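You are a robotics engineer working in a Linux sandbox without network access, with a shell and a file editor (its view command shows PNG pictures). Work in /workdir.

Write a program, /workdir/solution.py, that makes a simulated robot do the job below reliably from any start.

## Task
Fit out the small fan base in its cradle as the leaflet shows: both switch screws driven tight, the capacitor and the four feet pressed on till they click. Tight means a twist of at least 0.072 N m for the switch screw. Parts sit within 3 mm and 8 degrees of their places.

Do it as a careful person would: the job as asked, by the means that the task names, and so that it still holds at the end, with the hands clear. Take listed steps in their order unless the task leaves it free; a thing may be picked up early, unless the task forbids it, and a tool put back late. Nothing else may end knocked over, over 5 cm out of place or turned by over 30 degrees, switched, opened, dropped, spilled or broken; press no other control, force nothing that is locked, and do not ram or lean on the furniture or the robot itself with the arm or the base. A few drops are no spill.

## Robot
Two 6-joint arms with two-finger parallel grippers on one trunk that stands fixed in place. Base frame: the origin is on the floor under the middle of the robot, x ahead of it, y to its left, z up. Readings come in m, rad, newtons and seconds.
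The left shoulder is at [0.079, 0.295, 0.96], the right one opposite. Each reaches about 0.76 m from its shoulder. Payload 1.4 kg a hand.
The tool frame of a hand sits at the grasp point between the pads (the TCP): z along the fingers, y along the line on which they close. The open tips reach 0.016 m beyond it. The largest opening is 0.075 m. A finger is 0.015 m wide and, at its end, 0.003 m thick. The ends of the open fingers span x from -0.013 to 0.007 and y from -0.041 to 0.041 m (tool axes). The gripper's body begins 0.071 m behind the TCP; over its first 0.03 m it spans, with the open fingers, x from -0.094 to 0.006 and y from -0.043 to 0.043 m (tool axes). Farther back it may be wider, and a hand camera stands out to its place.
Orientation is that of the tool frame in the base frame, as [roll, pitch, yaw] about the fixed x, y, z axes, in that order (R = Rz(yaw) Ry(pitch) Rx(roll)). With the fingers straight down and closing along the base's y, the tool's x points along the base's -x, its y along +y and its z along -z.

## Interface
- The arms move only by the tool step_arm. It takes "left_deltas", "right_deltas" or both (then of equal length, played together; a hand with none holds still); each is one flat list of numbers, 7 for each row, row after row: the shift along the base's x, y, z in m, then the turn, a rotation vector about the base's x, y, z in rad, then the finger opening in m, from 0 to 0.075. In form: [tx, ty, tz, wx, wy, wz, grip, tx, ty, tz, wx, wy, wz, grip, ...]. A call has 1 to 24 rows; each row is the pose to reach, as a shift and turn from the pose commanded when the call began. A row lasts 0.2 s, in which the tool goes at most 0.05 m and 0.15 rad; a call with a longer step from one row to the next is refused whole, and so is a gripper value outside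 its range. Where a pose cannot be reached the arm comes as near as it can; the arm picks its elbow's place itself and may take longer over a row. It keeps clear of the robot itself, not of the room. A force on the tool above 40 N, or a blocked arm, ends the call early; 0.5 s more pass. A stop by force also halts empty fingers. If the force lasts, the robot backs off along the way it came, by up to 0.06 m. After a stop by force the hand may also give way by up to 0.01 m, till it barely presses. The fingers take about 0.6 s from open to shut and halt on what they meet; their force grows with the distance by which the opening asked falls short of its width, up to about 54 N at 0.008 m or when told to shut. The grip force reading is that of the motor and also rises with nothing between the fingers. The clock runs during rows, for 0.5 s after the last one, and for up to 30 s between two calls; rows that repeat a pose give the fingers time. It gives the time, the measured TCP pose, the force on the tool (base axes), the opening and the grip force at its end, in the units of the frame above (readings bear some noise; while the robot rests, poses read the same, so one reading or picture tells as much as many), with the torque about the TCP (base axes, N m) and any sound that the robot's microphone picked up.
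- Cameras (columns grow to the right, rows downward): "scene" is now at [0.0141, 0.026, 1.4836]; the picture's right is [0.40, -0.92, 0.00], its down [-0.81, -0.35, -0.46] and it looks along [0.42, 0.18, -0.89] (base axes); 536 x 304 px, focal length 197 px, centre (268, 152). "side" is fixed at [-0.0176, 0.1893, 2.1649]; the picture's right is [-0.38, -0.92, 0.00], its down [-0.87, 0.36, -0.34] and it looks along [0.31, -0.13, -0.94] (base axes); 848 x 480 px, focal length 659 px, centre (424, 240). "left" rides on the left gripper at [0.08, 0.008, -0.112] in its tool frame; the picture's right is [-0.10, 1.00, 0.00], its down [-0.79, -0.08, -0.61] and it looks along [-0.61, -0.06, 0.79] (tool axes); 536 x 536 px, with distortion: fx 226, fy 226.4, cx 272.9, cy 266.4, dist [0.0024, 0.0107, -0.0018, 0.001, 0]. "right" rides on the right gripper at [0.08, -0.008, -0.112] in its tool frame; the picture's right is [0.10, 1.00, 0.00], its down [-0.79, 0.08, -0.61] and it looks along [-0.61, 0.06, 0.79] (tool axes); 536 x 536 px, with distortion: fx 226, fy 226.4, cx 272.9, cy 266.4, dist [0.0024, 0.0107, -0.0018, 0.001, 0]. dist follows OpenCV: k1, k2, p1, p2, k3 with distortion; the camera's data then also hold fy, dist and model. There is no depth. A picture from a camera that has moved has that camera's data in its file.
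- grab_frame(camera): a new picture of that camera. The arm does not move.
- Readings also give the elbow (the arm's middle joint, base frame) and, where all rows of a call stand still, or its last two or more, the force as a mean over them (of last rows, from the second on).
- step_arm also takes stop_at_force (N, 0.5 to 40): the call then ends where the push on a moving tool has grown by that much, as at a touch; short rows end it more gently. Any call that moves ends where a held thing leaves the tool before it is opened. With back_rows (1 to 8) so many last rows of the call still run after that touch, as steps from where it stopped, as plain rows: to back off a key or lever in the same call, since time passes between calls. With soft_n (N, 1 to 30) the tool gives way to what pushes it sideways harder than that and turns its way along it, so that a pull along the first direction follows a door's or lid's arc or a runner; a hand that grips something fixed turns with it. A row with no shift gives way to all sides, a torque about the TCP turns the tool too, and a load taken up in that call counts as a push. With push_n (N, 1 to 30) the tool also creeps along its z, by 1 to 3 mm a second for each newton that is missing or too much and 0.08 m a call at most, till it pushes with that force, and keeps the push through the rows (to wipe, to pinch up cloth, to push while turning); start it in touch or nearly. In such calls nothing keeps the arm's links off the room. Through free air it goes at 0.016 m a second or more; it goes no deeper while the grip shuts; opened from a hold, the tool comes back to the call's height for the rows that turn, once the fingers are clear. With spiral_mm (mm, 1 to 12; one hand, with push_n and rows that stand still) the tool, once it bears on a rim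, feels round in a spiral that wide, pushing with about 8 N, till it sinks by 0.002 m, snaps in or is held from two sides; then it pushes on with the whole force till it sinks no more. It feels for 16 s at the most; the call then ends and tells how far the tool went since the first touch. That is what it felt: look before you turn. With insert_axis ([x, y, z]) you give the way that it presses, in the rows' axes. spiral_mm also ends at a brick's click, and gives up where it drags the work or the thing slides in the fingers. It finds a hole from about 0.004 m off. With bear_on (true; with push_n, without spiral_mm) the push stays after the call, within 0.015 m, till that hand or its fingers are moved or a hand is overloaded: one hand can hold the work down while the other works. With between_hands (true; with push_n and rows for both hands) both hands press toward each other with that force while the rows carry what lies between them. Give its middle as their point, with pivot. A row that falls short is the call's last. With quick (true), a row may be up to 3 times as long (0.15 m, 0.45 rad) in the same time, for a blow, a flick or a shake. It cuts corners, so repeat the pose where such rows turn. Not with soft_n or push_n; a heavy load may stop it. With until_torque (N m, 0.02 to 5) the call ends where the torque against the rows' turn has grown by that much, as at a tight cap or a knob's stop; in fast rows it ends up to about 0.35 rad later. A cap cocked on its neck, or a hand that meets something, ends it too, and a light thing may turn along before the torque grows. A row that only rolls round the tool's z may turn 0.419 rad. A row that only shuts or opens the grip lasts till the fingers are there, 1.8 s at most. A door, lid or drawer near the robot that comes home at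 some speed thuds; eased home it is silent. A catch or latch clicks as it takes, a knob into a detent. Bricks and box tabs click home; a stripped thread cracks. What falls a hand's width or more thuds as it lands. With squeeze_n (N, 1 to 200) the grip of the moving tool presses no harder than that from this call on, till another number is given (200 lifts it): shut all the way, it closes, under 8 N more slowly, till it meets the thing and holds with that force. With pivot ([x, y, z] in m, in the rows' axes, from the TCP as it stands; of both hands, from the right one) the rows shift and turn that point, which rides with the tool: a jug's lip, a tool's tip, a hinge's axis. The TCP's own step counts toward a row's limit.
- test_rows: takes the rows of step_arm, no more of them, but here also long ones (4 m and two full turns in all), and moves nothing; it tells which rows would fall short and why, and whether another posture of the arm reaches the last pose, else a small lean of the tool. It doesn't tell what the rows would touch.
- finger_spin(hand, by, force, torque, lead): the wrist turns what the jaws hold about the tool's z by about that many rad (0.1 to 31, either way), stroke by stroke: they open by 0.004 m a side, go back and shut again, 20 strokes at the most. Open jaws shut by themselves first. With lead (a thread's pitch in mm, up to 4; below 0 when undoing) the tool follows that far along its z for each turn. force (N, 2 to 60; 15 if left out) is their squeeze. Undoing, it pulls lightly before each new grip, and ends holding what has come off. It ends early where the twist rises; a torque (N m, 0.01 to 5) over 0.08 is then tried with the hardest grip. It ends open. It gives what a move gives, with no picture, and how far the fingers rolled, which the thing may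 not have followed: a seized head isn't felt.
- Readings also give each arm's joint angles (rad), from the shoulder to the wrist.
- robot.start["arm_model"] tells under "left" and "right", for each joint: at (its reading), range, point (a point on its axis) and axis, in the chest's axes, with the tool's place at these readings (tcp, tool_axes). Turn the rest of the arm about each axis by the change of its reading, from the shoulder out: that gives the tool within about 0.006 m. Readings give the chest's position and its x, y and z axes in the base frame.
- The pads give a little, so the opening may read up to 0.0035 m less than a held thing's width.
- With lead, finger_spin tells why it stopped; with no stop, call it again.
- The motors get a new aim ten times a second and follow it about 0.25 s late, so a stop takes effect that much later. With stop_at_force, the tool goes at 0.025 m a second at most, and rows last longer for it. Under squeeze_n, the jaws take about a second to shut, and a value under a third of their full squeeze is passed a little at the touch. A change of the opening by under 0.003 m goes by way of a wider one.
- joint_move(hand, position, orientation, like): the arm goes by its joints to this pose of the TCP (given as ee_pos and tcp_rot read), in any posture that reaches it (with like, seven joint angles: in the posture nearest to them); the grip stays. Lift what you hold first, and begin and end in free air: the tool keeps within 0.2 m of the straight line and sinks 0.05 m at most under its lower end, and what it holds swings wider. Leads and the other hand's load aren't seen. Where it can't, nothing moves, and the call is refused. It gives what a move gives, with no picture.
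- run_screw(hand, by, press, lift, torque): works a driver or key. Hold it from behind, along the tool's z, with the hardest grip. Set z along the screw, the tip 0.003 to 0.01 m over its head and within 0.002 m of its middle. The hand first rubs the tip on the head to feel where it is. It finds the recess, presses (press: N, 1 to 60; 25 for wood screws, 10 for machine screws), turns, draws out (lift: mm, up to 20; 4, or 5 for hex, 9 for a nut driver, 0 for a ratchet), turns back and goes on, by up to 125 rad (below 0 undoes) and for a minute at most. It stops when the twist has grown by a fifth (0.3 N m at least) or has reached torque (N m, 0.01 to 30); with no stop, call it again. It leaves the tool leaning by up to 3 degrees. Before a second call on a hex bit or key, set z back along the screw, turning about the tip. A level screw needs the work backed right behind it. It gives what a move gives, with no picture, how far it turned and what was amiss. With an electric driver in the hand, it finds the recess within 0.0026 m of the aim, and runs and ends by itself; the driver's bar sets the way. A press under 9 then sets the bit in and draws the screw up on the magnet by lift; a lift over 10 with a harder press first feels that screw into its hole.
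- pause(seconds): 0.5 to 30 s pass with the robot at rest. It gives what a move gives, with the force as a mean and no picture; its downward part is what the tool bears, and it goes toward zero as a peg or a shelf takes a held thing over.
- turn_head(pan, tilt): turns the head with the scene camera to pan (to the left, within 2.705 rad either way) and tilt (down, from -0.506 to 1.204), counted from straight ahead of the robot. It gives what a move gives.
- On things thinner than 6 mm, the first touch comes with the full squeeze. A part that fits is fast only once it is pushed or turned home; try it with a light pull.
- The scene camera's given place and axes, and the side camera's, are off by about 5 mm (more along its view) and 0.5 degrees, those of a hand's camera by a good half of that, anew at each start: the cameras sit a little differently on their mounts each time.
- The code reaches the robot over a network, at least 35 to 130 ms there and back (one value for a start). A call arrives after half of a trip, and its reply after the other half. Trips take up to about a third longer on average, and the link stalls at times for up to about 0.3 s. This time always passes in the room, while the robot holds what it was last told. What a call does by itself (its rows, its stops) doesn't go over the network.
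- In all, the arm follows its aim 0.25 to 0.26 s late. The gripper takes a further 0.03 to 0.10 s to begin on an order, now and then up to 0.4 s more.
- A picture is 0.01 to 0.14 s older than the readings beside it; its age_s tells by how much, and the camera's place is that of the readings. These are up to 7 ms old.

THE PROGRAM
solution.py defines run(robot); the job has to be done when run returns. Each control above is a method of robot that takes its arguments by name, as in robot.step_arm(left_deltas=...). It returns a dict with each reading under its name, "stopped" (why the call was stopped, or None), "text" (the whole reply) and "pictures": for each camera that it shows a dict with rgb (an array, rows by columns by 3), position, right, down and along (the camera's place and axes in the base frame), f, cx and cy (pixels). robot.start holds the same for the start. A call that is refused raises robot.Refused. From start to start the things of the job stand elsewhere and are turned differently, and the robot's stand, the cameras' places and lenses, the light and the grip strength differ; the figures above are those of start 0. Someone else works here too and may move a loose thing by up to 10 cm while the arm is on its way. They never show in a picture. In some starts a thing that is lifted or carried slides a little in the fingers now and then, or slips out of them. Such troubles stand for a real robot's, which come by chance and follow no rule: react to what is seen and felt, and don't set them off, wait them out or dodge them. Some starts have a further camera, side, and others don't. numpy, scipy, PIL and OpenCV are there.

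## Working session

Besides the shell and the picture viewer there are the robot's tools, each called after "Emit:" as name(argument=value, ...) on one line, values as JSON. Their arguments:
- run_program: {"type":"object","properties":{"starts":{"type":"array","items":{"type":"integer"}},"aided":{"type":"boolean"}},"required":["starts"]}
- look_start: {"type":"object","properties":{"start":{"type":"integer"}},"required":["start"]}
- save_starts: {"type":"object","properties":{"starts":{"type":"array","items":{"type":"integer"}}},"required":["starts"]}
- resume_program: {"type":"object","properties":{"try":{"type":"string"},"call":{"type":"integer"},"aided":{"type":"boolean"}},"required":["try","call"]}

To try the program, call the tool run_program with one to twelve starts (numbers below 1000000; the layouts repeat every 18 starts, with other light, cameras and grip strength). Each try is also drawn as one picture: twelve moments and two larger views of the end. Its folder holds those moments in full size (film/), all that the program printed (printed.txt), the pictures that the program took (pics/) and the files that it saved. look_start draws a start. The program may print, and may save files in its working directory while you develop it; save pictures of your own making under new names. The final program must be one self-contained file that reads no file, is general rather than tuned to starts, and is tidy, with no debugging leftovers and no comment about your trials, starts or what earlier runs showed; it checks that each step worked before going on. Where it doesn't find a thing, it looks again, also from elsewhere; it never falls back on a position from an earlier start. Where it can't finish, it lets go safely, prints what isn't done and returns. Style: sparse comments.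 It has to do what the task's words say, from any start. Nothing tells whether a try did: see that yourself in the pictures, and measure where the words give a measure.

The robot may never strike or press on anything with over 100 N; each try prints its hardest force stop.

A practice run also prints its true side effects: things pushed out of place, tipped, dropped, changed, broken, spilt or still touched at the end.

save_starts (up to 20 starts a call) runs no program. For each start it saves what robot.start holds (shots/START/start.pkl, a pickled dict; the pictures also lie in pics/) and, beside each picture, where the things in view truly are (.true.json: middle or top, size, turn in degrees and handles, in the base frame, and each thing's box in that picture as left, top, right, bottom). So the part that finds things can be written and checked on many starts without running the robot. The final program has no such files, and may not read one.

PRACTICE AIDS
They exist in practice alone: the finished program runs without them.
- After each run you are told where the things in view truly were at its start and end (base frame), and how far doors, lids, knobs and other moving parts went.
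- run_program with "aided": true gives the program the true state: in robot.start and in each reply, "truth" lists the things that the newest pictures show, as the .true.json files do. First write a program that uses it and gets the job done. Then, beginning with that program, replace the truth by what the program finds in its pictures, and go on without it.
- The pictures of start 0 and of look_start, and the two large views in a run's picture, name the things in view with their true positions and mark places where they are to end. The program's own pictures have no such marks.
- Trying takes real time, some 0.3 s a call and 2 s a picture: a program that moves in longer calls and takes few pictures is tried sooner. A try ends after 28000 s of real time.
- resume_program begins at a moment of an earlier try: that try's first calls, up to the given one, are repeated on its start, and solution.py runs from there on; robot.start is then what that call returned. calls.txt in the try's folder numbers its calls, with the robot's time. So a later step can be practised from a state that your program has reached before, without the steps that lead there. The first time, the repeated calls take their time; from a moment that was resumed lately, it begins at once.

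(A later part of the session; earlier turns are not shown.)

```bash
cd /workdir && wc -l src/*.py && cat src/kin.py src/arm.py src/world.py
```

```text
   274 src/arm.py
    31 src/devarm.py
   128 src/devlog.py
   449 src/find.py
    55 src/hand.py
   589 src/handle.py
    38 src/job.py
   138 src/kin.py
    85 src/kinds.py
   124 src/parts.py
   210 src/plan.py
   188 src/rake.py
   455 src/screw.py
   160 src/see.py
   107 src/shape.py
   251 src/world.py
  3282 total
import copy
import functools
import itertools
import math

import numpy as np
import cv2
from scipy import ndimage
from scipy.linalg import block_diag
from scipy.spatial import ConvexHull
from scipy.spatial.distance import cdist
from scipy.spatial.transform import Rotation

EX, EY, EZ = np.eye(3)
HANDS = ('left', 'right')


def rot(v):
    return cv2.Rodrigues(np.array(v, float))[0]


def rotvec(R):
    return Rotation.from_matrix(R).as_rotvec()


def pose(R=None, p=(0, 0, 0)):
    T = np.eye(4)
    if R is not None:
        T[:3, :3] = R
    T[:3, 3] = p
    return T


def inv(T):
    return pose(T[:3, :3].T, -T[:3, :3].T @ T[:3, 3])


def apply(T, pts):
    return np.asarray(pts, float) @ T[:3, :3].T + T[:3, 3]


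def unit(v):
    v = np.asarray(v, float)
    return v / (np.linalg.norm(v) + 1e-12)


def wrap(a, period=2 * math.pi):
    return (a + period / 2) % period - period / 2


def yaw_of(T):
    return math.atan2(T[1, 0], T[0, 0])


def flat(x, y, z, yaw=0.0):
    return pose(rot(EZ * yaw), (x, y, z))


def shifted(T, d):
    return pose(T[:3, :3], T[:3, 3] + np.asarray(d, float))


def between(A, B, s):
    return pose(rot(s * rotvec(B[:3, :3] @ A[:3, :3].T)) @ A[:3, :3], A[:3, 3] + s * (B[:3, 3] - A[:3, 3]))


def twist(x):
    return pose(rot(x[3:]), x[:3])


def untwist(T):
    return np.r_[T[:3, 3], rotvec(T[:3, :3])]


def adjoint(T):
    R = T[:3, :3]
    return np.block([[R, np.cross(T[:3, 3], R.T).T], [np.zeros((3, 3)), R]])


class Chain:
    """One arm's joints, unwound to their zero readings, in the base frame."""

    def __init__(self, start, hand):
        m = start['arm_model'][hand]
        keep = [0, 1, 3, 4, 5, 6]
        P = np.array(m['point'], float)[keep]
        A = np.array(m['axis'], float)[keep]
        T = pose(np.array(m['tool_axes'], float).T, m['tcp'])
        for i, a in enumerate(np.array(m['at'])[keep]):
            R = rot(-unit(A[i]) * a)
            M = pose(R, P[i] - R @ P[i])
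            P[i + 1:], A[i + 1:], T = apply(M, P[i + 1:]), A[i + 1:] @ R.T, M @ T
        up = np.array([0, 0, round(start['chest position'][2], 3)])
        self.P, self.A = np.round(P, 3) + up, np.round(A)
        self.home = pose(np.round(T[:3, :3]), np.round(T[:3, 3], 4) + up)
        self.lo, self.hi = np.array(m['range'], float)[keep].T
        self.side = 1 if hand == 'left' else -1
        self.wrist = np.array([self.P[3, 0], self.P[0, 1], self.P[4, 2]])
        self.wrist_in_tool = apply(inv(self.home), self.wrist)

    def frames(self, q):
        M, out = np.eye(4), []
        for p, a, x in zip(self.P, self.A, q):
            R = rot(a * x)
            M = M @ pose(R, p - R @ p)
            out.append(M)
        return out

    def fk(self, q):
        return self.frames(q)[-1] @ self.home

    def jacobian(self, q):
        F = self.frames(q)
        tip = (F[-1] @ self.home)[:3, 3]
        ax = np.array([M[:3, :3] @ a for M, a in zip(F, self.A)])
        at = np.array([apply(M, p) for M, p in zip(F, self.P)])
        return np.vstack([np.cross(ax, tip - at).T, ax.T])

    def ik(self, T):
        """Elbow-up joint angles for tool poses, and the room left to the nearest limit (below 0: out of reach)."""
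        R = T[..., :3, :3]
        W = R @ self.wrist_in_tool + T[..., :3, 3] - self.P[0]
        az = np.arctan2(W[..., 1], W[..., 0])
        cos, sin = np.cos(az)[..., None], np.sin(az)[..., None]
        ahead, aside, up = cos * R[..., 0, :] + sin * R[..., 1, :], cos * R[..., 1, :] - sin * R[..., 0, :], R[..., 2, :]
        pitch = np.arctan2(ahead[..., 2], up[..., 2]) % (2 * math.pi)
        upper, fore = self.P[2] - self.P[1], self.P[3] - self.P[2]
        a, b, c = upper[2], math.hypot(fore[0], fore[2]), self.P[4, 2] - self.P[3, 2]
        r = np.hypot(W[..., 0], W[..., 1]) - (self.P[1, 0] - self.P[0, 0]) - c * np.sin(pitch)
        h = W[..., 2] + self.P[0, 2] - self.P[1, 2] - c * np.cos(pitch)
        d = np.hypot(r, h)
        bend = np.arccos(np.clip((d * d - a * a - b * b) / (2 * a * b), -1, 1))
        shoulder = np.arctan2(r, h) - np.arctan2(b * np.sin(bend), a + b * np.cos(bend))
        elbow = bend - math.atan2(fore[0], fore[2])
        S = (np.cos(pitch)[..., None] * ahead - np.sin(pitch)[..., None] * up) @ self.home[:3, :3].T
        swing = np.arccos(np.clip(-self.side * aside[..., 2], -1, 1))
        q = np.stack([az * self.A[0, 2], shoulder, elbow, pitch - shoulder - elbow, swing, np.arctan2(S[..., 2], S[..., 0])], -1)
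        return q, np.minimum(np.minimum(q - self.lo, self.hi - q).min(-1), (a + b - d) * 20)


# ---------------------------------------------------------------- the arms

FRICTION, SAG = np.array([[9, 32, 18, 16, 16, 12], [0, -4, -4, 0.5, 0, 0]]) * 1e-3
# a short pulse of the aim moves a joint by GAIN times what the pulse has beyond BREAKAWAY
GAIN, BREAKAWAY = np.array([0.8, 0.68, 0.62, 0.54, 0.6, 0.62]), np.array([12, 28, 16, 11, 14.5, 12.5]) * 1e-3
SCATTER = np.array([2.5, 2, 4, 2, 1.3, 1.5]) * 1e-3
STIFFNESS = np.array([80, 80, 80, 40, 10, 10.0])
LOWEST, HIGHEST = np.array([-9, -9, 0.42, -9, -9, -9]), np.array([9, 9, 2.55, 9, 9, 9])
OPEN = 0.075


class Trouble(Exception):
    pass


class Dropped(Trouble):
    pass


class Mishap(Trouble):
    pass


class Missing(Trouble):
    pass


def gravity_torque(chain, F):
    tau = np.zeros(6)
    at = np.array([apply(M, p) for M, p in zip(F, chain.P)])
    ax = np.array([M[:3, :3] @ a for M, a in zip(F, chain.A)])
    masses = ((1, chain.P[1] + (0, 0, 0.13), 1.47), (2, chain.P[2] + (-0.05, 0, 0.12), 0.98), (3, chain.P[3] + (0, 0, 0.04), 0.47),
              (4, chain.wrist, 0.4), (5, apply(chain.home, (-0.04, 0, -0.09)), 0.6))
    for i, p, m in masses:
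        lever = apply(F[i], p) - at[:i + 1]
        tau[:i + 1] += 9.81 * m * (ax[:i + 1, 1] * lever[:, 0] - ax[:i + 1, 0] * lever[:, 1])
    return tau


class Arm:
    # errors: joint zeros, sag, gear play, the shoulder's place, the camera's place (6 each)
    USUAL = np.r_[[0] * 6, 0, 0.5, 1.5, 3.5, 3.5, 0, -2.6, -1.8, -0.5, -0.8, -2, -1.4, [0] * 12] * 1e-3
    SPREAD = np.r_[8, 12, 12, 50, 25, 45, 0.1, 0.5, 1, 2, 4, 0.1, 0.4, [0.8] * 5, 2, 2, 2, 2, 2, 0.1, 3, 3, 3, 5, 5, 5] * 1e-3

    def __init__(self, robot, name):
        self.robot, self.name, self.chain = robot, name, Chain(robot.start, name)
        self.side, self.root = self.chain.side, self.chain.P[0]
        self.note(robot.start)
        self.lens = inv(self.chain.fk(self.q)) @ View(robot.start['pictures'][name]).told
        self.errors, self.sure = self.USUAL.copy(), None
        self.sent, self.grip = self.chain.fk(self.q), min(self.gap, OPEN)
        self.play, self.fix, self.load, self.clicks = np.zeros(6), np.eye(4), None, 0
        self.tint, self.tint_doubt, self.dbg = np.array([0.12, -0.23]), 0.4, []
        elbow, wrist = self.chain.P[2:4]
        self.forearm = pose(rot(EY * math.atan2(*(wrist - elbow)[::2])), elbow)

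    def note(self, reply):
        """The pose is read more finely than the joints, but says little about a nearly straight elbow: use both."""
        q = np.array(reply[self.name + '_joint angles'])[[0, 1, 3, 4, 5, 6]]
        T, R = self.chain.fk(q), Rotation.from_euler('xyz', reply[self.name + '_tcp_rot']).as_matrix()
        weight = np.repeat([12, 2], 3)
        J = self.chain.jacobian(q) * weight[:, None]
        left = np.r_[reply[self.name + '_ee_pos'] - T[:3, 3], rotvec(R @ T[:3, :3].T)] * weight
        self.q = q + np.linalg.solve(J.T @ J + np.eye(6), J.T @ left)
        self.gap, self.reply = reply[self.name + '_finger_gap'], reply

    # where the hand truly is

    def links(self, q, play, tau=None):
        e = self.errors
        tau = gravity_torque(self.chain, self.chain.frames(q)) if tau is None else tau
        stand = pose(None, self.root) @ twist(e[18:24]) @ pose(None, -self.root)
        return stand, q + e[:6] + e[6:12] * tau + e[12:18] * play

    def tool(self, q=None):
        stand, true = self.links(self.q, self.play) if q is None else self.links(q, 0)
        return self.fix @ stand @ self.chain.fk(true)

    def mount(self):
        return self.lens @ twist(self.errors[24:])

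    def reach(self, tools):
        """For the tool's poses the true joint angles, and the room left to the limits."""
        true, room = self.chain.ik(pose(None, self.root) @ inv(self.fix @ pose(None, self.root) @ twist(self.errors[18:24])) @ tools)
        q = true - self.errors[:6]
        limits = np.minimum(q - np.maximum(self.chain.lo + FRICTION, LOWEST), np.minimum(self.chain.hi - FRICTION, HIGHEST) - q)
        return true, np.minimum(limits.min(-1), np.where(room < 0, room, 9))

    def solve(self, T):
        """The readings at which the tool is at T, and the room left."""
        true, room = self.reach(T)
        return 2 * true - self.links(true, 0)[1], room

    def measure_mount(self, views):
        """The fingers in the pictures tell how the camera sits on the hand."""
        bare = [copy.copy(v) for v in views]
        for v in bare:
            v.T, v.hiders = self.lens, []
        fit = fit_edges([finger_outline(v.gap / MM) for v in bare], np.eye(4), bare, Arm.SPREAD[24:], (12, 10, 8, 6, 4, 3, 2, 1.5, 1.5))
        if fit.share > 0.5:
            blur = 9 * np.linalg.inv(fit.info + np.eye(6) * 1e2) + np.diag([0.25e-3] * 3 + [1e-3] * 3) ** 2
            A = adjoint(self.lens)
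            self.sure = untwist(inv(self.lens) @ inv(fit.T) @ self.lens), A.T @ np.linalg.inv(blur) @ A

    def balls(self, gap=None):
        hand = hand_balls(round((self.grip if gap is None else gap) / MM), self.side)
        if self.load is None:
            return hand
        pts = apply(self.load.held, self.load.shape.skin)
        return np.vstack([hand, np.c_[pts, np.zeros(len(pts))]])

    def wrist_motor(self, tools):
        wrist = tools[:, :3] @ np.r_[self.chain.wrist_in_tool, 1]
        out = np.cross(tools[:, :3, 2], np.cross(EZ, wrist - self.root))
        return wrist + 0.04 * out / (np.linalg.norm(out, axis=1)[:, None] + 1e-9)

    def solids(self):
        tool = self.tool()
        parts = [(hand_shape(round(self.gap / MM)), tool), (CAMERA, tool @ self.lens), (FOREARM, self.chain.frames(self.q)[2] @ self.forearm)]
        return parts + ([(self.load.shape, tool @ self.load.held)] if self.load else [])

    # moving

    def send(self, aims, grip=None, **options):
        """One row for each of these motor aims, and more where a step would be too long."""
        self.grip = self.grip if grip is None else float(np.clip(grip, 0, OPEN))
        far = 2.8 if options.get('quick') else 0.95
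        poses, last = [], self.sent
        for q in aims:
            T = self.chain.fk(np.clip(q, np.maximum(self.chain.lo + 0.003, LOWEST - 0.13), self.chain.hi - 0.003))
            d = untwist(inv(last) @ T)
            n = max(1, math.ceil(max(np.linalg.norm(d[:3]) / 0.05, np.linalg.norm(d[3:]) / 0.15) / far))
            poses += [between(last, T, k / n) for k in range(1, n + 1)]
            last = T
        while poses:
            rows = [np.r_[T[:3, 3] - self.sent[:3, 3], rotvec(T[:3, :3] @ self.sent[:3, :3].T), self.grip] for T in poses[:24]]
            n = next((i for i, r in enumerate(rows) if np.linalg.norm(r[3:6]) > 2.8), len(rows))
            self.note(self.robot.step_arm(**{self.name + '_deltas': np.ravel(rows[:n]).tolist()}, **options))
            self.sent, poses = poses[n - 1], poses[n:]
            self.clicks += 'snap' in self.reply['text']
            if self.reply['stopped']:
                self.sent, poses = self.chain.fk(self.q), []
            if self.load and self.gap < 0.002:
                raise Dropped('the %s has slipped out' % self.load.name)

    def friction(self, q):
        return FRICTION + (0, 0.0028 * (abs(gravity_torque(self.chain, self.chain.frames(q))[1]) - 10), 0, 0, 0, 0)

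    def ease(self, q, force=(0, 0, 0), at=None):
        """The motor aim that leaves the joints at ease at q, while the tool presses with this force."""
        force = force(q) if callable(force) else force
        lever = np.zeros(3) if at is None else apply(pose(self.chain.fk(q)[:3, :3]), at)
        wrench = np.r_[force, np.cross(lever, force)] + (0, 0, 9.81 * self.load.kind.mass if self.load else 0, 0, 0, 0)
        return q + self.chain.jacobian(q).T @ wrench / STIFFNESS + SAG

    def follow(self, path, grip=None, pace=1.0, force=(0, 0, 0), at=None, **options):
        """Along the joint path, with the friction made up for."""
        aims, last = [], self.q
        for q in path:
            d = untwist(inv(self.chain.fk(last)) @ self.chain.fk(q))
            n = max(1, math.ceil(max(np.linalg.norm(d[:3]) / 0.04, np.linalg.norm(d[3:]) / 0.125, abs(q - last).max() / 0.16) / pace))
            for k in range(1, n + 1):
                self.play = np.clip(self.play + (q - last) / n / 0.003, -1, 1)
                step = last + (q - last) * k / n
                aims.append(self.ease(step, force, at) + 0.9 * self.friction(step) * self.play * np.clip(abs(q - last) / 0.004, 0, 1))
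            last = q
        self.send(aims + aims[-1:], grip, **options)
        d = untwist(inv(self.chain.fk(last)) @ self.chain.fk(self.q))
        return not self.reply['stopped'] and np.linalg.norm(d[:3]) < 0.025 and np.linalg.norm(d[3:]) < 0.1

    def shake(self, path, strength, force=(0, 0, 0), at=None):
        """Along the joint path while the motors rock to and fro, which frees the joints from their friction."""
        knots = np.linspace(0, len(strength) - 1, len(path))
        middle = [self.ease(np.array([np.interp(k, knots, column) for column in np.array(path).T]), force, at) for k in range(len(strength))]
        rock = self.friction(self.q) * (1, 1, -1, 1, 1, 1)
        self.play = np.zeros(6)
        self.send([q + rock * s * (-1) ** i for i, (q, s) in enumerate(zip(middle, strength)) for _ in (0, 1)] + middle[-1:], quick=True)

    def dip(self, depth, force=0.0, at=None):
        """Lower the tool by the shoulder alone, on an arc that the other joints' friction keeps exact."""
        ease, step = self.ease(self.q, -EZ * force, at), -depth / self.chain.jacobian(self.q)[2, 1]
        self.play[1] = np.sign(step)
        aim = ease + np.eye(6)[1] * (step + 1.1 * self.friction(self.q)[1] * np.sign(step))
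        self.send([(ease + aim) / 2, aim, aim])

    def pulse(self, step, more=0):
        """Move some joints by a small step, while friction keeps the others where they are."""
        before, ease = self.q, self.ease(self.q)
        kick = np.sign(step) * (BREAKAWAY + self.friction(self.q) - FRICTION + more) + step / GAIN
        self.send([ease + kick] * 2 + [ease + step], quick=True)
        self.play = np.clip(self.play + (self.q - before) / 0.003, -1, 1)
< truncated lines 350-404 >
...(self.arms):
            own = slice(30 * i, 30 * i + 30)
            b[own] = (arm.USUAL - arm.errors) / arm.SPREAD ** 2
            if arm.sure is not None:
                lens = slice(30 * i + 24, 30 * i + 30)
                H[lens, lens] += arm.sure[1]
                b[lens] += arm.sure[1] @ (arm.sure[0] - arm.errors[24:])
        back = inv(self.base)
        for arm, q, play, tau, seen, blur in self.sightings:
            stand, true = arm.links(q, play, tau)
            F = [back @ stand @ M for M in arm.chain.frames(true)]
            camera = F[-1] @ arm.chain.home @ arm.mount()
            ax = np.array([M[:3, :3] @ a for M, a in zip(F, arm.chain.A)])
            joints = np.c_[np.cross([apply(M, p) for M, p in zip(F, arm.chain.P)], ax), ax].T
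            J, k = np.zeros((6, 63)), 30 * self.arms.index(arm)
            J[:, k:k + 30] = np.hstack([joints, joints * tau, joints * play, adjoint(back @ pose(None, arm.root)), adjoint(camera)])
            J[:, 60:] = -np.eye(6)[:, [0, 1, 5]]
            r = untwist(camera @ seen)
            W = np.linalg.inv(blur + joints @ joints.T * 1e-3 ** 2)
            if sum(s[0] is arm for s in self.sightings) > 3:
                W = W / max(1, r @ W @ r / 20) ** 0.8
            H += J.T @ W @ J
            b -= J.T @ W @ r
        x = np.linalg.solve(H, b)
        for i, arm in enumerate(self.arms):
            arm.errors = arm.errors + x[30 * i:30 * i + 30]
        self.base = self.base @ flat(x[60], x[61], 0, x[62])


# ---------------------------------------------------------------- the bench

TRUNK = Shape().prism(rect(300, 400, 0, (-20, 0)), 0, 1600, edges='')
for _y in (-300, 300):
    TRUNK.prism(disc(130, (60, _y), 8), 800, 1010, edges='')
TRUNK.done()
LEAFLET = Shape().prism(rect(300, 520, 0, (310, 0)), 0, 260, rect(120, 520, 0, (400, 0)), edges='').done()


class Thing:
    """T: its pose while it lies somewhere. held: its pose in the tool frame while a hand has it."""

    def __init__(self, name, T, rest):
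        self.name, self.kind, self.shape = name, KINDS[name], KINDS[name].shape
        self.T, self.held, self.rest, self.fitted, self.misses, self.doubted = T, None, rest, False, [], False

    @property
    def at(self):
        return apply(self.T, self.kind.middle)

    @property
    def skin(self):
        return apply(self.T, self.shape.skin[::2])


class Bench:
    """What is known to stand where, and the ways round it."""

    def __init__(self, robot):
        self.robot = robot
        self.arms = [Arm(robot, name) for name in HANDS]
        self.rig, self.things, self.ceiling, self.clutter = None, [], TABLE + 0.16, None
        self.rng, self.learning, self.sighted = np.random.default_rng(0), True, []

    @property
    def base(self):
        return self.rig.base

    def other(self, arm):
        return self.arms[arm is self.arms[0]]

    def solids(self):
        fixed = [(shape, self.base) for shape in (BASE, CRADLE, LEAFLET)] if self.rig else []
        return fixed + [(t.shape, t.T) for t in self.things if t.T is not None]

    def room(self, arm, tools, balls=None, but=None, alone=False):
        """For each of the tool's poses the least distance of the hand from everything else."""
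        tools, balls = np.reshape(tools, (-1, 4, 4)), arm.balls() if balls is None else balls
        if len(tools) > 120:
            return np.concatenate([self.room(arm, tools[k:k + 120], balls, but, alone) for k in range(0, len(tools), 120)])
        pts, r = balls[:, :3] @ tools[:, :3, :3].transpose(0, 2, 1) + tools[:, None, :3, 3], balls[:, 3]
        if arm is not None:
            pts, r = np.concatenate([pts, arm.wrist_motor(tools)[:, None]], 1), np.r_[r, 0.038]
        d = pts[..., 2] - self.ceiling
        if arm is not None and self.rig:
            # the wall is thinner than the gaps between the balls, so what lies across it has to pass over it
            back = inv(self.base)
            tips = beyond_wall(apply(back, tools[:, :3] @ (0, 0, 0.012, 1)))[:, None]
            across = (beyond_wall(pts @ back[:3, :3].T + back[:3, 3]) * tips < 0) & (abs(tips) > 0.008)
            d[across] = np.minimum(d[across], pts[across, 2] - TABLE - RIM * MM)
        pts, r, d = pts.reshape(-1, 3), np.tile(r, len(tools)), d.ravel()
        solids = [(shape, T) for shape, T in self.solids() if but is None or T is not but.T] + self.sighted + [(TRUNK, np.eye(4))]
        if not alone:
            other = self.other(arm)
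            solids += other.solids()
        low, high = pts.min(0), pts.max(0)
        for shape, T in solids:
            middle, within = apply(T, shape.ball[:3]), shape.ball[3] + 0.04
            if np.linalg.norm(middle - middle.clip(low, high)) < within + 0.05:
                near = np.nonzero(np.einsum('ij,ij->i', pts - middle, pts - middle) < (within + r) ** 2)[0]
                if len(near):
                    d[near] = np.minimum(d[near], shape.depth(apply(inv(T), pts[near])))
        if self.clutter is not None:
            near = pts[:, 2] - r < TABLE + 0.09
            d[near] = np.minimum(d[near], self.clutter.distance(pts[near]))
        return (d - r).reshape(len(tools), -1).min(1)

    def free(self, arm, a, b, margin):
        n = int(abs(b - a).max() / 0.06) + 3
        s = np.linspace(0, 1, n)
        room = self.room(arm, [arm.tool(a + k * (b - a)) for k in s])
        way = np.linalg.norm((arm.tool(a) - arm.tool(b))[:3, 3]) + 0.1 * abs(b - a).max()
        slope = 0.3 * way * (abs(b - a)[[0, 4, 5]].max() > 0.02)
        return (room >= np.minimum(margin, np.minimum(room[0] + slope * s, room[-1] + slope * (1 - s)) - 0.002)).all()

    def raised(self, arm, q, rise):
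        T = arm.tool(q)
        inward = unit(np.r_[arm.root[:2] - T[:2, 3], 0])
        for pull in (0, 0.15, 0.3, 0.6):
            up, room = arm.solve(shifted(T, (EZ + inward * pull) * rise))
            if room > 0:
                return up
        return q

    def way_clear(self, arm, q):
        """The posture and small steps on from it, each to where there is the most room."""
        path = [q]
        while len(path) < 10 and self.room(arm, arm.tool(path[-1]))[0] < 0.028:
            ends = path[-1] + self.rng.normal(0, 1, (80, 6)) * (0.012, 0.02, 0.04, 0.04, 0.04, 0.04)
            ends = ends.clip(np.maximum(arm.chain.lo + FRICTION, LOWEST), arm.chain.hi - FRICTION)
            tools = np.array([arm.tool(p) for end in ends for p in ((path[-1] + end) / 2, end)])
            path.append(ends[(self.room(arm, tools) + 0.1 * tools[:, 2, 3]).reshape(-1, 2).sum(1).argmax()])
        return path

    def route(self, arm, start, goal, margin=0.025):
        rises = sorted(((a, b) for a in (0, 0.04, 0.08, 0.14) for b in (0, 0.04, 0.08, 0.14)), key=sum)
        for hub in (False, True):
            for a, b in rises:
                way = [self.raised(arm, start, a)] * (a > 0) + [self.raised(arm, goal, b)] * (b > 0) + [goal]
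                if hub:
                    middle = (start + goal) / 2
                    way.insert(int(a > 0), np.r_[middle[0], 0.25, 1.3, 1.3, middle[4:]])
                if all(self.free(arm, p, q, margin) for p, q in zip([start] + way, way)):
                    return way
        return None

    def travel(self, arm, goal, grip=None, may_clear=True):
        arm.grip = arm.grip if grip is None else min(grip, OPEN)
        for _ in range(2):
            way = self.route(arm, arm.q, goal)
            if way is None and may_clear:
                self.park(self.other(arm))
                way = self.route(arm, arm.q, goal)
            if way is None:
                say('winding')
                out, into = self.way_clear(arm, arm.q), self.way_clear(arm, goal)
                way = next(filter(None, (self.route(arm, out[-1], into[-1], margin) for margin in (0.025, 0.012, 0.004))), None)
                way = way and out[1:] + way + into[-2::-1]
            if way is None:
                return False
            arrived = arm.follow(way)
            arm.fix = np.eye(4)
            if arrived:
                return True
            say('not arrived', (arm.q - goal) * 1e3)
            arm.anchor()
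            if may_clear:
                self.park(self.other(arm))
        return False

    def go(self, arm, goal, grip=None):
        if not self.travel(arm, goal, grip):
            raise Trouble('the %s arm does not get where it is sent' % arm.name)

    def park(self, arm):
        away = np.array([0.95 * arm.side * arm.chain.A[0, 2], -0.1, 1.55, 1.2, math.pi / 2, 0])
        if abs(arm.q - away).max() > 0.1:
            self.travel(arm, away, may_clear=False)

    # looking

    def outlooks(self, arm, target, distance, spin=None, tilt=None, show=None, slant=None):
        """Postures from which the arm's camera faces the target, the best first.
        show: points that should not be hidden. slant: the line of sight's angle from upright."""
        n, u = 2500, self.rng.uniform
        heading = math.atan2(*(target - arm.root)[1::-1]) + u(-0.5, 0.5, n) * (spin is None)
        turn = u(-2.2, 2.2, n) if spin is None else spin + u(-0.3, 0.3, n)
        lean = u(-0.3, 1.0, n) if tilt is None else tilt + u(-0.15, 0.15, n)
        R = Rotation.from_euler('ZYZ', np.c_[heading, -lean, turn]).as_matrix() @ DOWN
        aside, far = u(-0.4, 0.4, n), distance / u(0.4, 1, n)
        ray = np.einsum('nij,nj->ni', R, np.c_[u(-0.42, -0.12, n), aside, np.ones(n)])
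        ray /= np.linalg.norm(ray, axis=1)[:, None]
        eyes, tools = target - ray * far[:, None], np.tile(np.eye(4), (n, 1, 1))
        tools[:, :3, :3], tools[:, :3, 3] = R, eyes - R @ arm.lens[:3, 3]
        q, room = arm.reach(tools)
        ok = np.nonzero((room > 0.05) & (ray[:, 2] < -0.3))[0]
        cost = far / distance / -ray[:, 2] if slant is None else far / distance + 6 * (np.arccos(-ray[:, 2]) - slant) ** 2
        cost += aside ** 2 + 0.08 * abs(q - arm.q).max(1)
        ok = ok[np.argsort(cost[ok])][:400]
        if len(ok):
            ok = ok[self.room(arm, tools[ok]) > 0.03][:100]
        if show is not None:
            walls = [(shape, inv(T)) for shape, T in self.solids() + self.sighted if shape.depth(apply(inv(T), [target]))[0] > 0]
            hid = {}
            for k in ok[:40]:
                load = [(arm.load.shape, inv(tools[k] @ arm.load.held))] if arm.load else []
                hid[k] = np.any([shape.blocks(apply(back, show), apply(back, eyes[k])) for shape, back in walls + load], 0).mean()
            ok = sorted(hid, key=lambda k: cost[k] + 5 * hid[k])
        return [arm.solve(tools[k])[0] for k in ok[:12]]

    def face(self, arm, target, distance, **how):
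        for q in self.outlooks(arm, np.asarray(target), distance, **how):
            if self.route(arm, self.way_clear(arm, arm.q)[-1], q) is not None and self.travel(arm, q):
                return True
        return False

    def look_at(self, arm, target, distance, **how):
        return self.look(arm) if self.face(arm, target, distance, **how) else None

    def dress(self, view):
        """Work out where the camera was, by the joints and by the base in the picture, and what may hide things from it."""
        arm = view.arm
        stand, true = arm.links(view.q, view.play)
        tool = stand @ arm.chain.fk(true)
        view.fix = view.earlier
        if view.seen is not None:
            A = adjoint(pose(None, -tool[:3, 3]) @ self.base)
            stiff = A.T @ np.diag(1 / np.square([0.003] * 3 + [0.008] * 3)) @ A
            now, before = (untwist(inv(self.base) @ T) for T in (tool @ arm.mount() @ view.seen, inv(view.earlier) @ self.base))
            x = np.linalg.solve(view.info / 4 + 3 * stiff, view.info / 4 @ now + 2 * stiff @ before)
            view.fix = self.base @ inv(self.base @ twist(x))
        view.tool = view.fix @ tool
        view.T = view.tool @ arm.mount()
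        view.hiders = [(hand_shape(round(view.gap / MM)), view.tool, 0.0012), (hand_shape(round(view.beside[1] / MM)), view.beside[0], 0.003)]
        view.hiders += [(t.shape, t.T, -0.0003 if t.name == 'plate' else 0.0008) for t in self.things if t.T is not None]
        view.load = view.tool @ arm.load.held if arm.load else None
        if arm.load:
            view.hiders.append((arm.load.shape, view.load, 0.0012))

    def look(self, arm):
        view = View(self.robot.grab_frame(camera=arm.name)['pictures'][arm.name])
        view.arm, view.q, view.play, view.gap, view.earlier = arm, arm.q, arm.play, arm.gap, arm.fix
        view.beside, view.seen, view.share = (self.other(arm).tool(), self.other(arm).gap), None, 0.0
        self.dress(view)
        if len(view.visible(BASE, self.base)) > (150 if self.learning else 60):
            known = sum(s[0] is arm for s in self.rig.sightings) > 3
            fit = fit_edges(BASE, self.base, [view], [0.006] * 3 + [0.02] * 3, (5, 4, 3, 2, 1.5, 1.5)) if known else None
            if fit is None or fit.share < 0.6:
                search = (42, (-0.1, -0.05, 0, 0.05, 0.1)) if self.learning else (15,)
                guess = view.T @ inv(swing_to_match(BASE, self.base, view, *search)) @ self.base
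                other = fit_edges(BASE, guess, [view], [0.02] * 3 + [0.1] * 3, (10, 8, 6, 5, 4, 3, 2, 2, 1.5, 1.5)) if self.learning else \
                    fit_edges(BASE, guess, [view], [0.006] * 3 + [0.02] * 3, (6, 5, 4, 3, 2, 1.5, 1.5), self.base)
                fit = other if fit is None or other.share > fit.share + 0.1 else fit
            view.share = fit.share
            if fit.share > 0.5:
                view.seen, view.info = inv(view.T) @ fit.T, fit.info
                if self.learning:
                    self.rig.add(view, fit)
                self.dress(view)
        arm.fix = view.fix
        view.hiders += [(BASE, self.base, 0), (CRADLE, self.base, 0)]
        return view

    def find_base(self):
        pan, tilt = self.robot.start['head pan, tilt']
        for turn in (0, 0.4, -0.4, 0.8, -0.8):
            self.robot.turn_head(pan=pan + turn, tilt=tilt)
            view = View(self.robot.grab_frame(camera='scene')['pictures']['scene'])
            hsv = cv2.cvtColor(view.rgb, cv2.COLOR_RGB2HSV)
            teal = (abs(hsv[..., 0] - 92.0) < 9) & (hsv[..., 1] > 90) & (hsv[..., 2] > 30)
            outlines = cv2.findContours(teal.astype(np.uint8), cv2.RETR_EXTERNAL, cv2.CHAIN_APPROX_NONE)[0]
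            for outline in sorted(outlines, key=cv2.contourArea, reverse=True)[:3]:
                middle, size, angle = cv2.minAreaRect(view.on_level(outline[:, 0], TABLE + 0.075)[:, :2].astype(np.float32))
                if 0.13 < min(size) < 0.2 and 0.18 < max(size) < 0.25:
                    yaw = math.radians(angle + 90 * (size[0] > size[1]))
                    yaw += math.pi * (np.dot(middle, (math.cos(yaw), math.sin(yaw))) < 0)
                    self.rig = Rig(self.arms, flat(*middle, TABLE, yaw))
                    return
        raise Trouble('the fan base is not in sight')
```

```bash
cd /workdir && sed -n 205,274p src/arm.py
```

```text
            J, best = weights @ self.chain.jacobian(self.q + self.errors[:6]), (np.inf, None)
            risk = 0.02 + 0.15 * np.sum((J * SCATTER) ** 2, 0)
            for chosen in list(itertools.product((0, 1), repeat=6))[1:]:
                A = J * chosen
                step = np.linalg.solve(A.T @ A + np.eye(6) * 300, A.T @ error)
                cost = np.sum((error - J @ step) ** 2) + 300 * step @ step + np.dot(chosen, np.minimum(risk, 0.7))
                best = min(best, (cost, step), key=lambda b: b[0])
            step, before = best[1] / max(1, abs(best[1]).max() / 0.025), self.q
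            way = (step > 0).astype(int), np.arange(6)
            self.pulse(step, more[way])
            more[way] += np.clip((step - self.q + before) * np.sign(step) * 0.6, -0.003, 0.004)
            self.dbg.append((step, self.q - before, error))

    def fingers(self, grip, **options):
        self.send([self.ease(self.q)] * 2, grip, **options)

    def anchor(self):
        """Make the commanded pose known again."""
        T = self.chain.fk(self.q)
        like = list(self.reply[self.name + '_joint angles'])
        turn = Rotation.from_matrix(T[:3, :3]).as_euler('xyz').tolist()
        try:
            self.note(self.robot.joint_move(hand=self.name, position=T[:3, 3].tolist(), orientation=turn, like=like))
        except self.robot.Refused:
            pass
        self.sent = T


class Rig:
    """Learns the arms' errors and the base's place from every picture that shows the base."""

    def __init__(self, arms, base):
        self.arms, self.base, self.sightings = arms, base, []

    def add(self, view, fit):
        tau = gravity_torque(view.arm.chain, view.arm.chain.frames(view.q))
        blur = 4 * np.linalg.inv(fit.info + np.eye(6) * 1e2) + np.diag([0.25e-3] * 3 + [0.6e-3] * 3) ** 2
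        self.sightings.append((view.arm, view.q, view.play, tau, inv(view.T) @ fit.T, blur))
        for _ in range(3 if len(self.sightings) < 16 else 1):
            self.improve()

    def improve(self):
        H, b = np.diag(np.r_[[Arm.SPREAD[k % 30] ** -2 for k in range(60)], 1e2, 1e2, 1e1]), np.zeros(63)
        for i, arm in enumerate(self.arms):
            own = slice(30 * i, 30 * i + 30)
            b[own] = (arm.USUAL - arm.errors) / arm.SPREAD ** 2
            if arm.sure is not None:
                lens = slice(30 * i + 24, 30 * i + 30)
                H[lens, lens] += arm.sure[1]
                b[lens] += arm.sure[1] @ (arm.sure[0] - arm.errors[24:])
        back = inv(self.base)
        for arm, q, play, tau, seen, blur in self.sightings:
            stand, true = arm.links(q, play, tau)
            F = [back @ stand @ M for M in arm.chain.frames(true)]
            camera = F[-1] @ arm.chain.home @ arm.mount()
            ax = np.array([M[:3, :3] @ a for M, a in zip(F, arm.chain.A)])
            joints = np.c_[np.cross([apply(M, p) for M, p in zip(F, arm.chain.P)], ax), ax].T
            J, k = np.zeros((6, 63)), 30 * self.arms.index(arm)
            J[:, k:k + 30] = np.hstack([joints, joints * tau, joints * play, adjoint(back @ pose(None, arm.root)), adjoint(camera)])
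            J[:, 60:] = -np.eye(6)[:, [0, 1, 5]]
            r = untwist(camera @ seen)
            W = np.linalg.inv(blur + joints @ joints.T * 1e-3 ** 2)
            if sum(s[0] is arm for s in self.sightings) > 3:
                W = W / max(1, r @ W @ r / 20) ** 0.8
            H += J.T @ W @ J
            b -= J.T @ W @ r
        x = np.linalg.solve(H, b)
        for i, arm in enumerate(self.arms):
            arm.errors = arm.errors + x[30 * i:30 * i + 30]
        self.base = self.base @ flat(x[60], x[61], 0, x[62])
```

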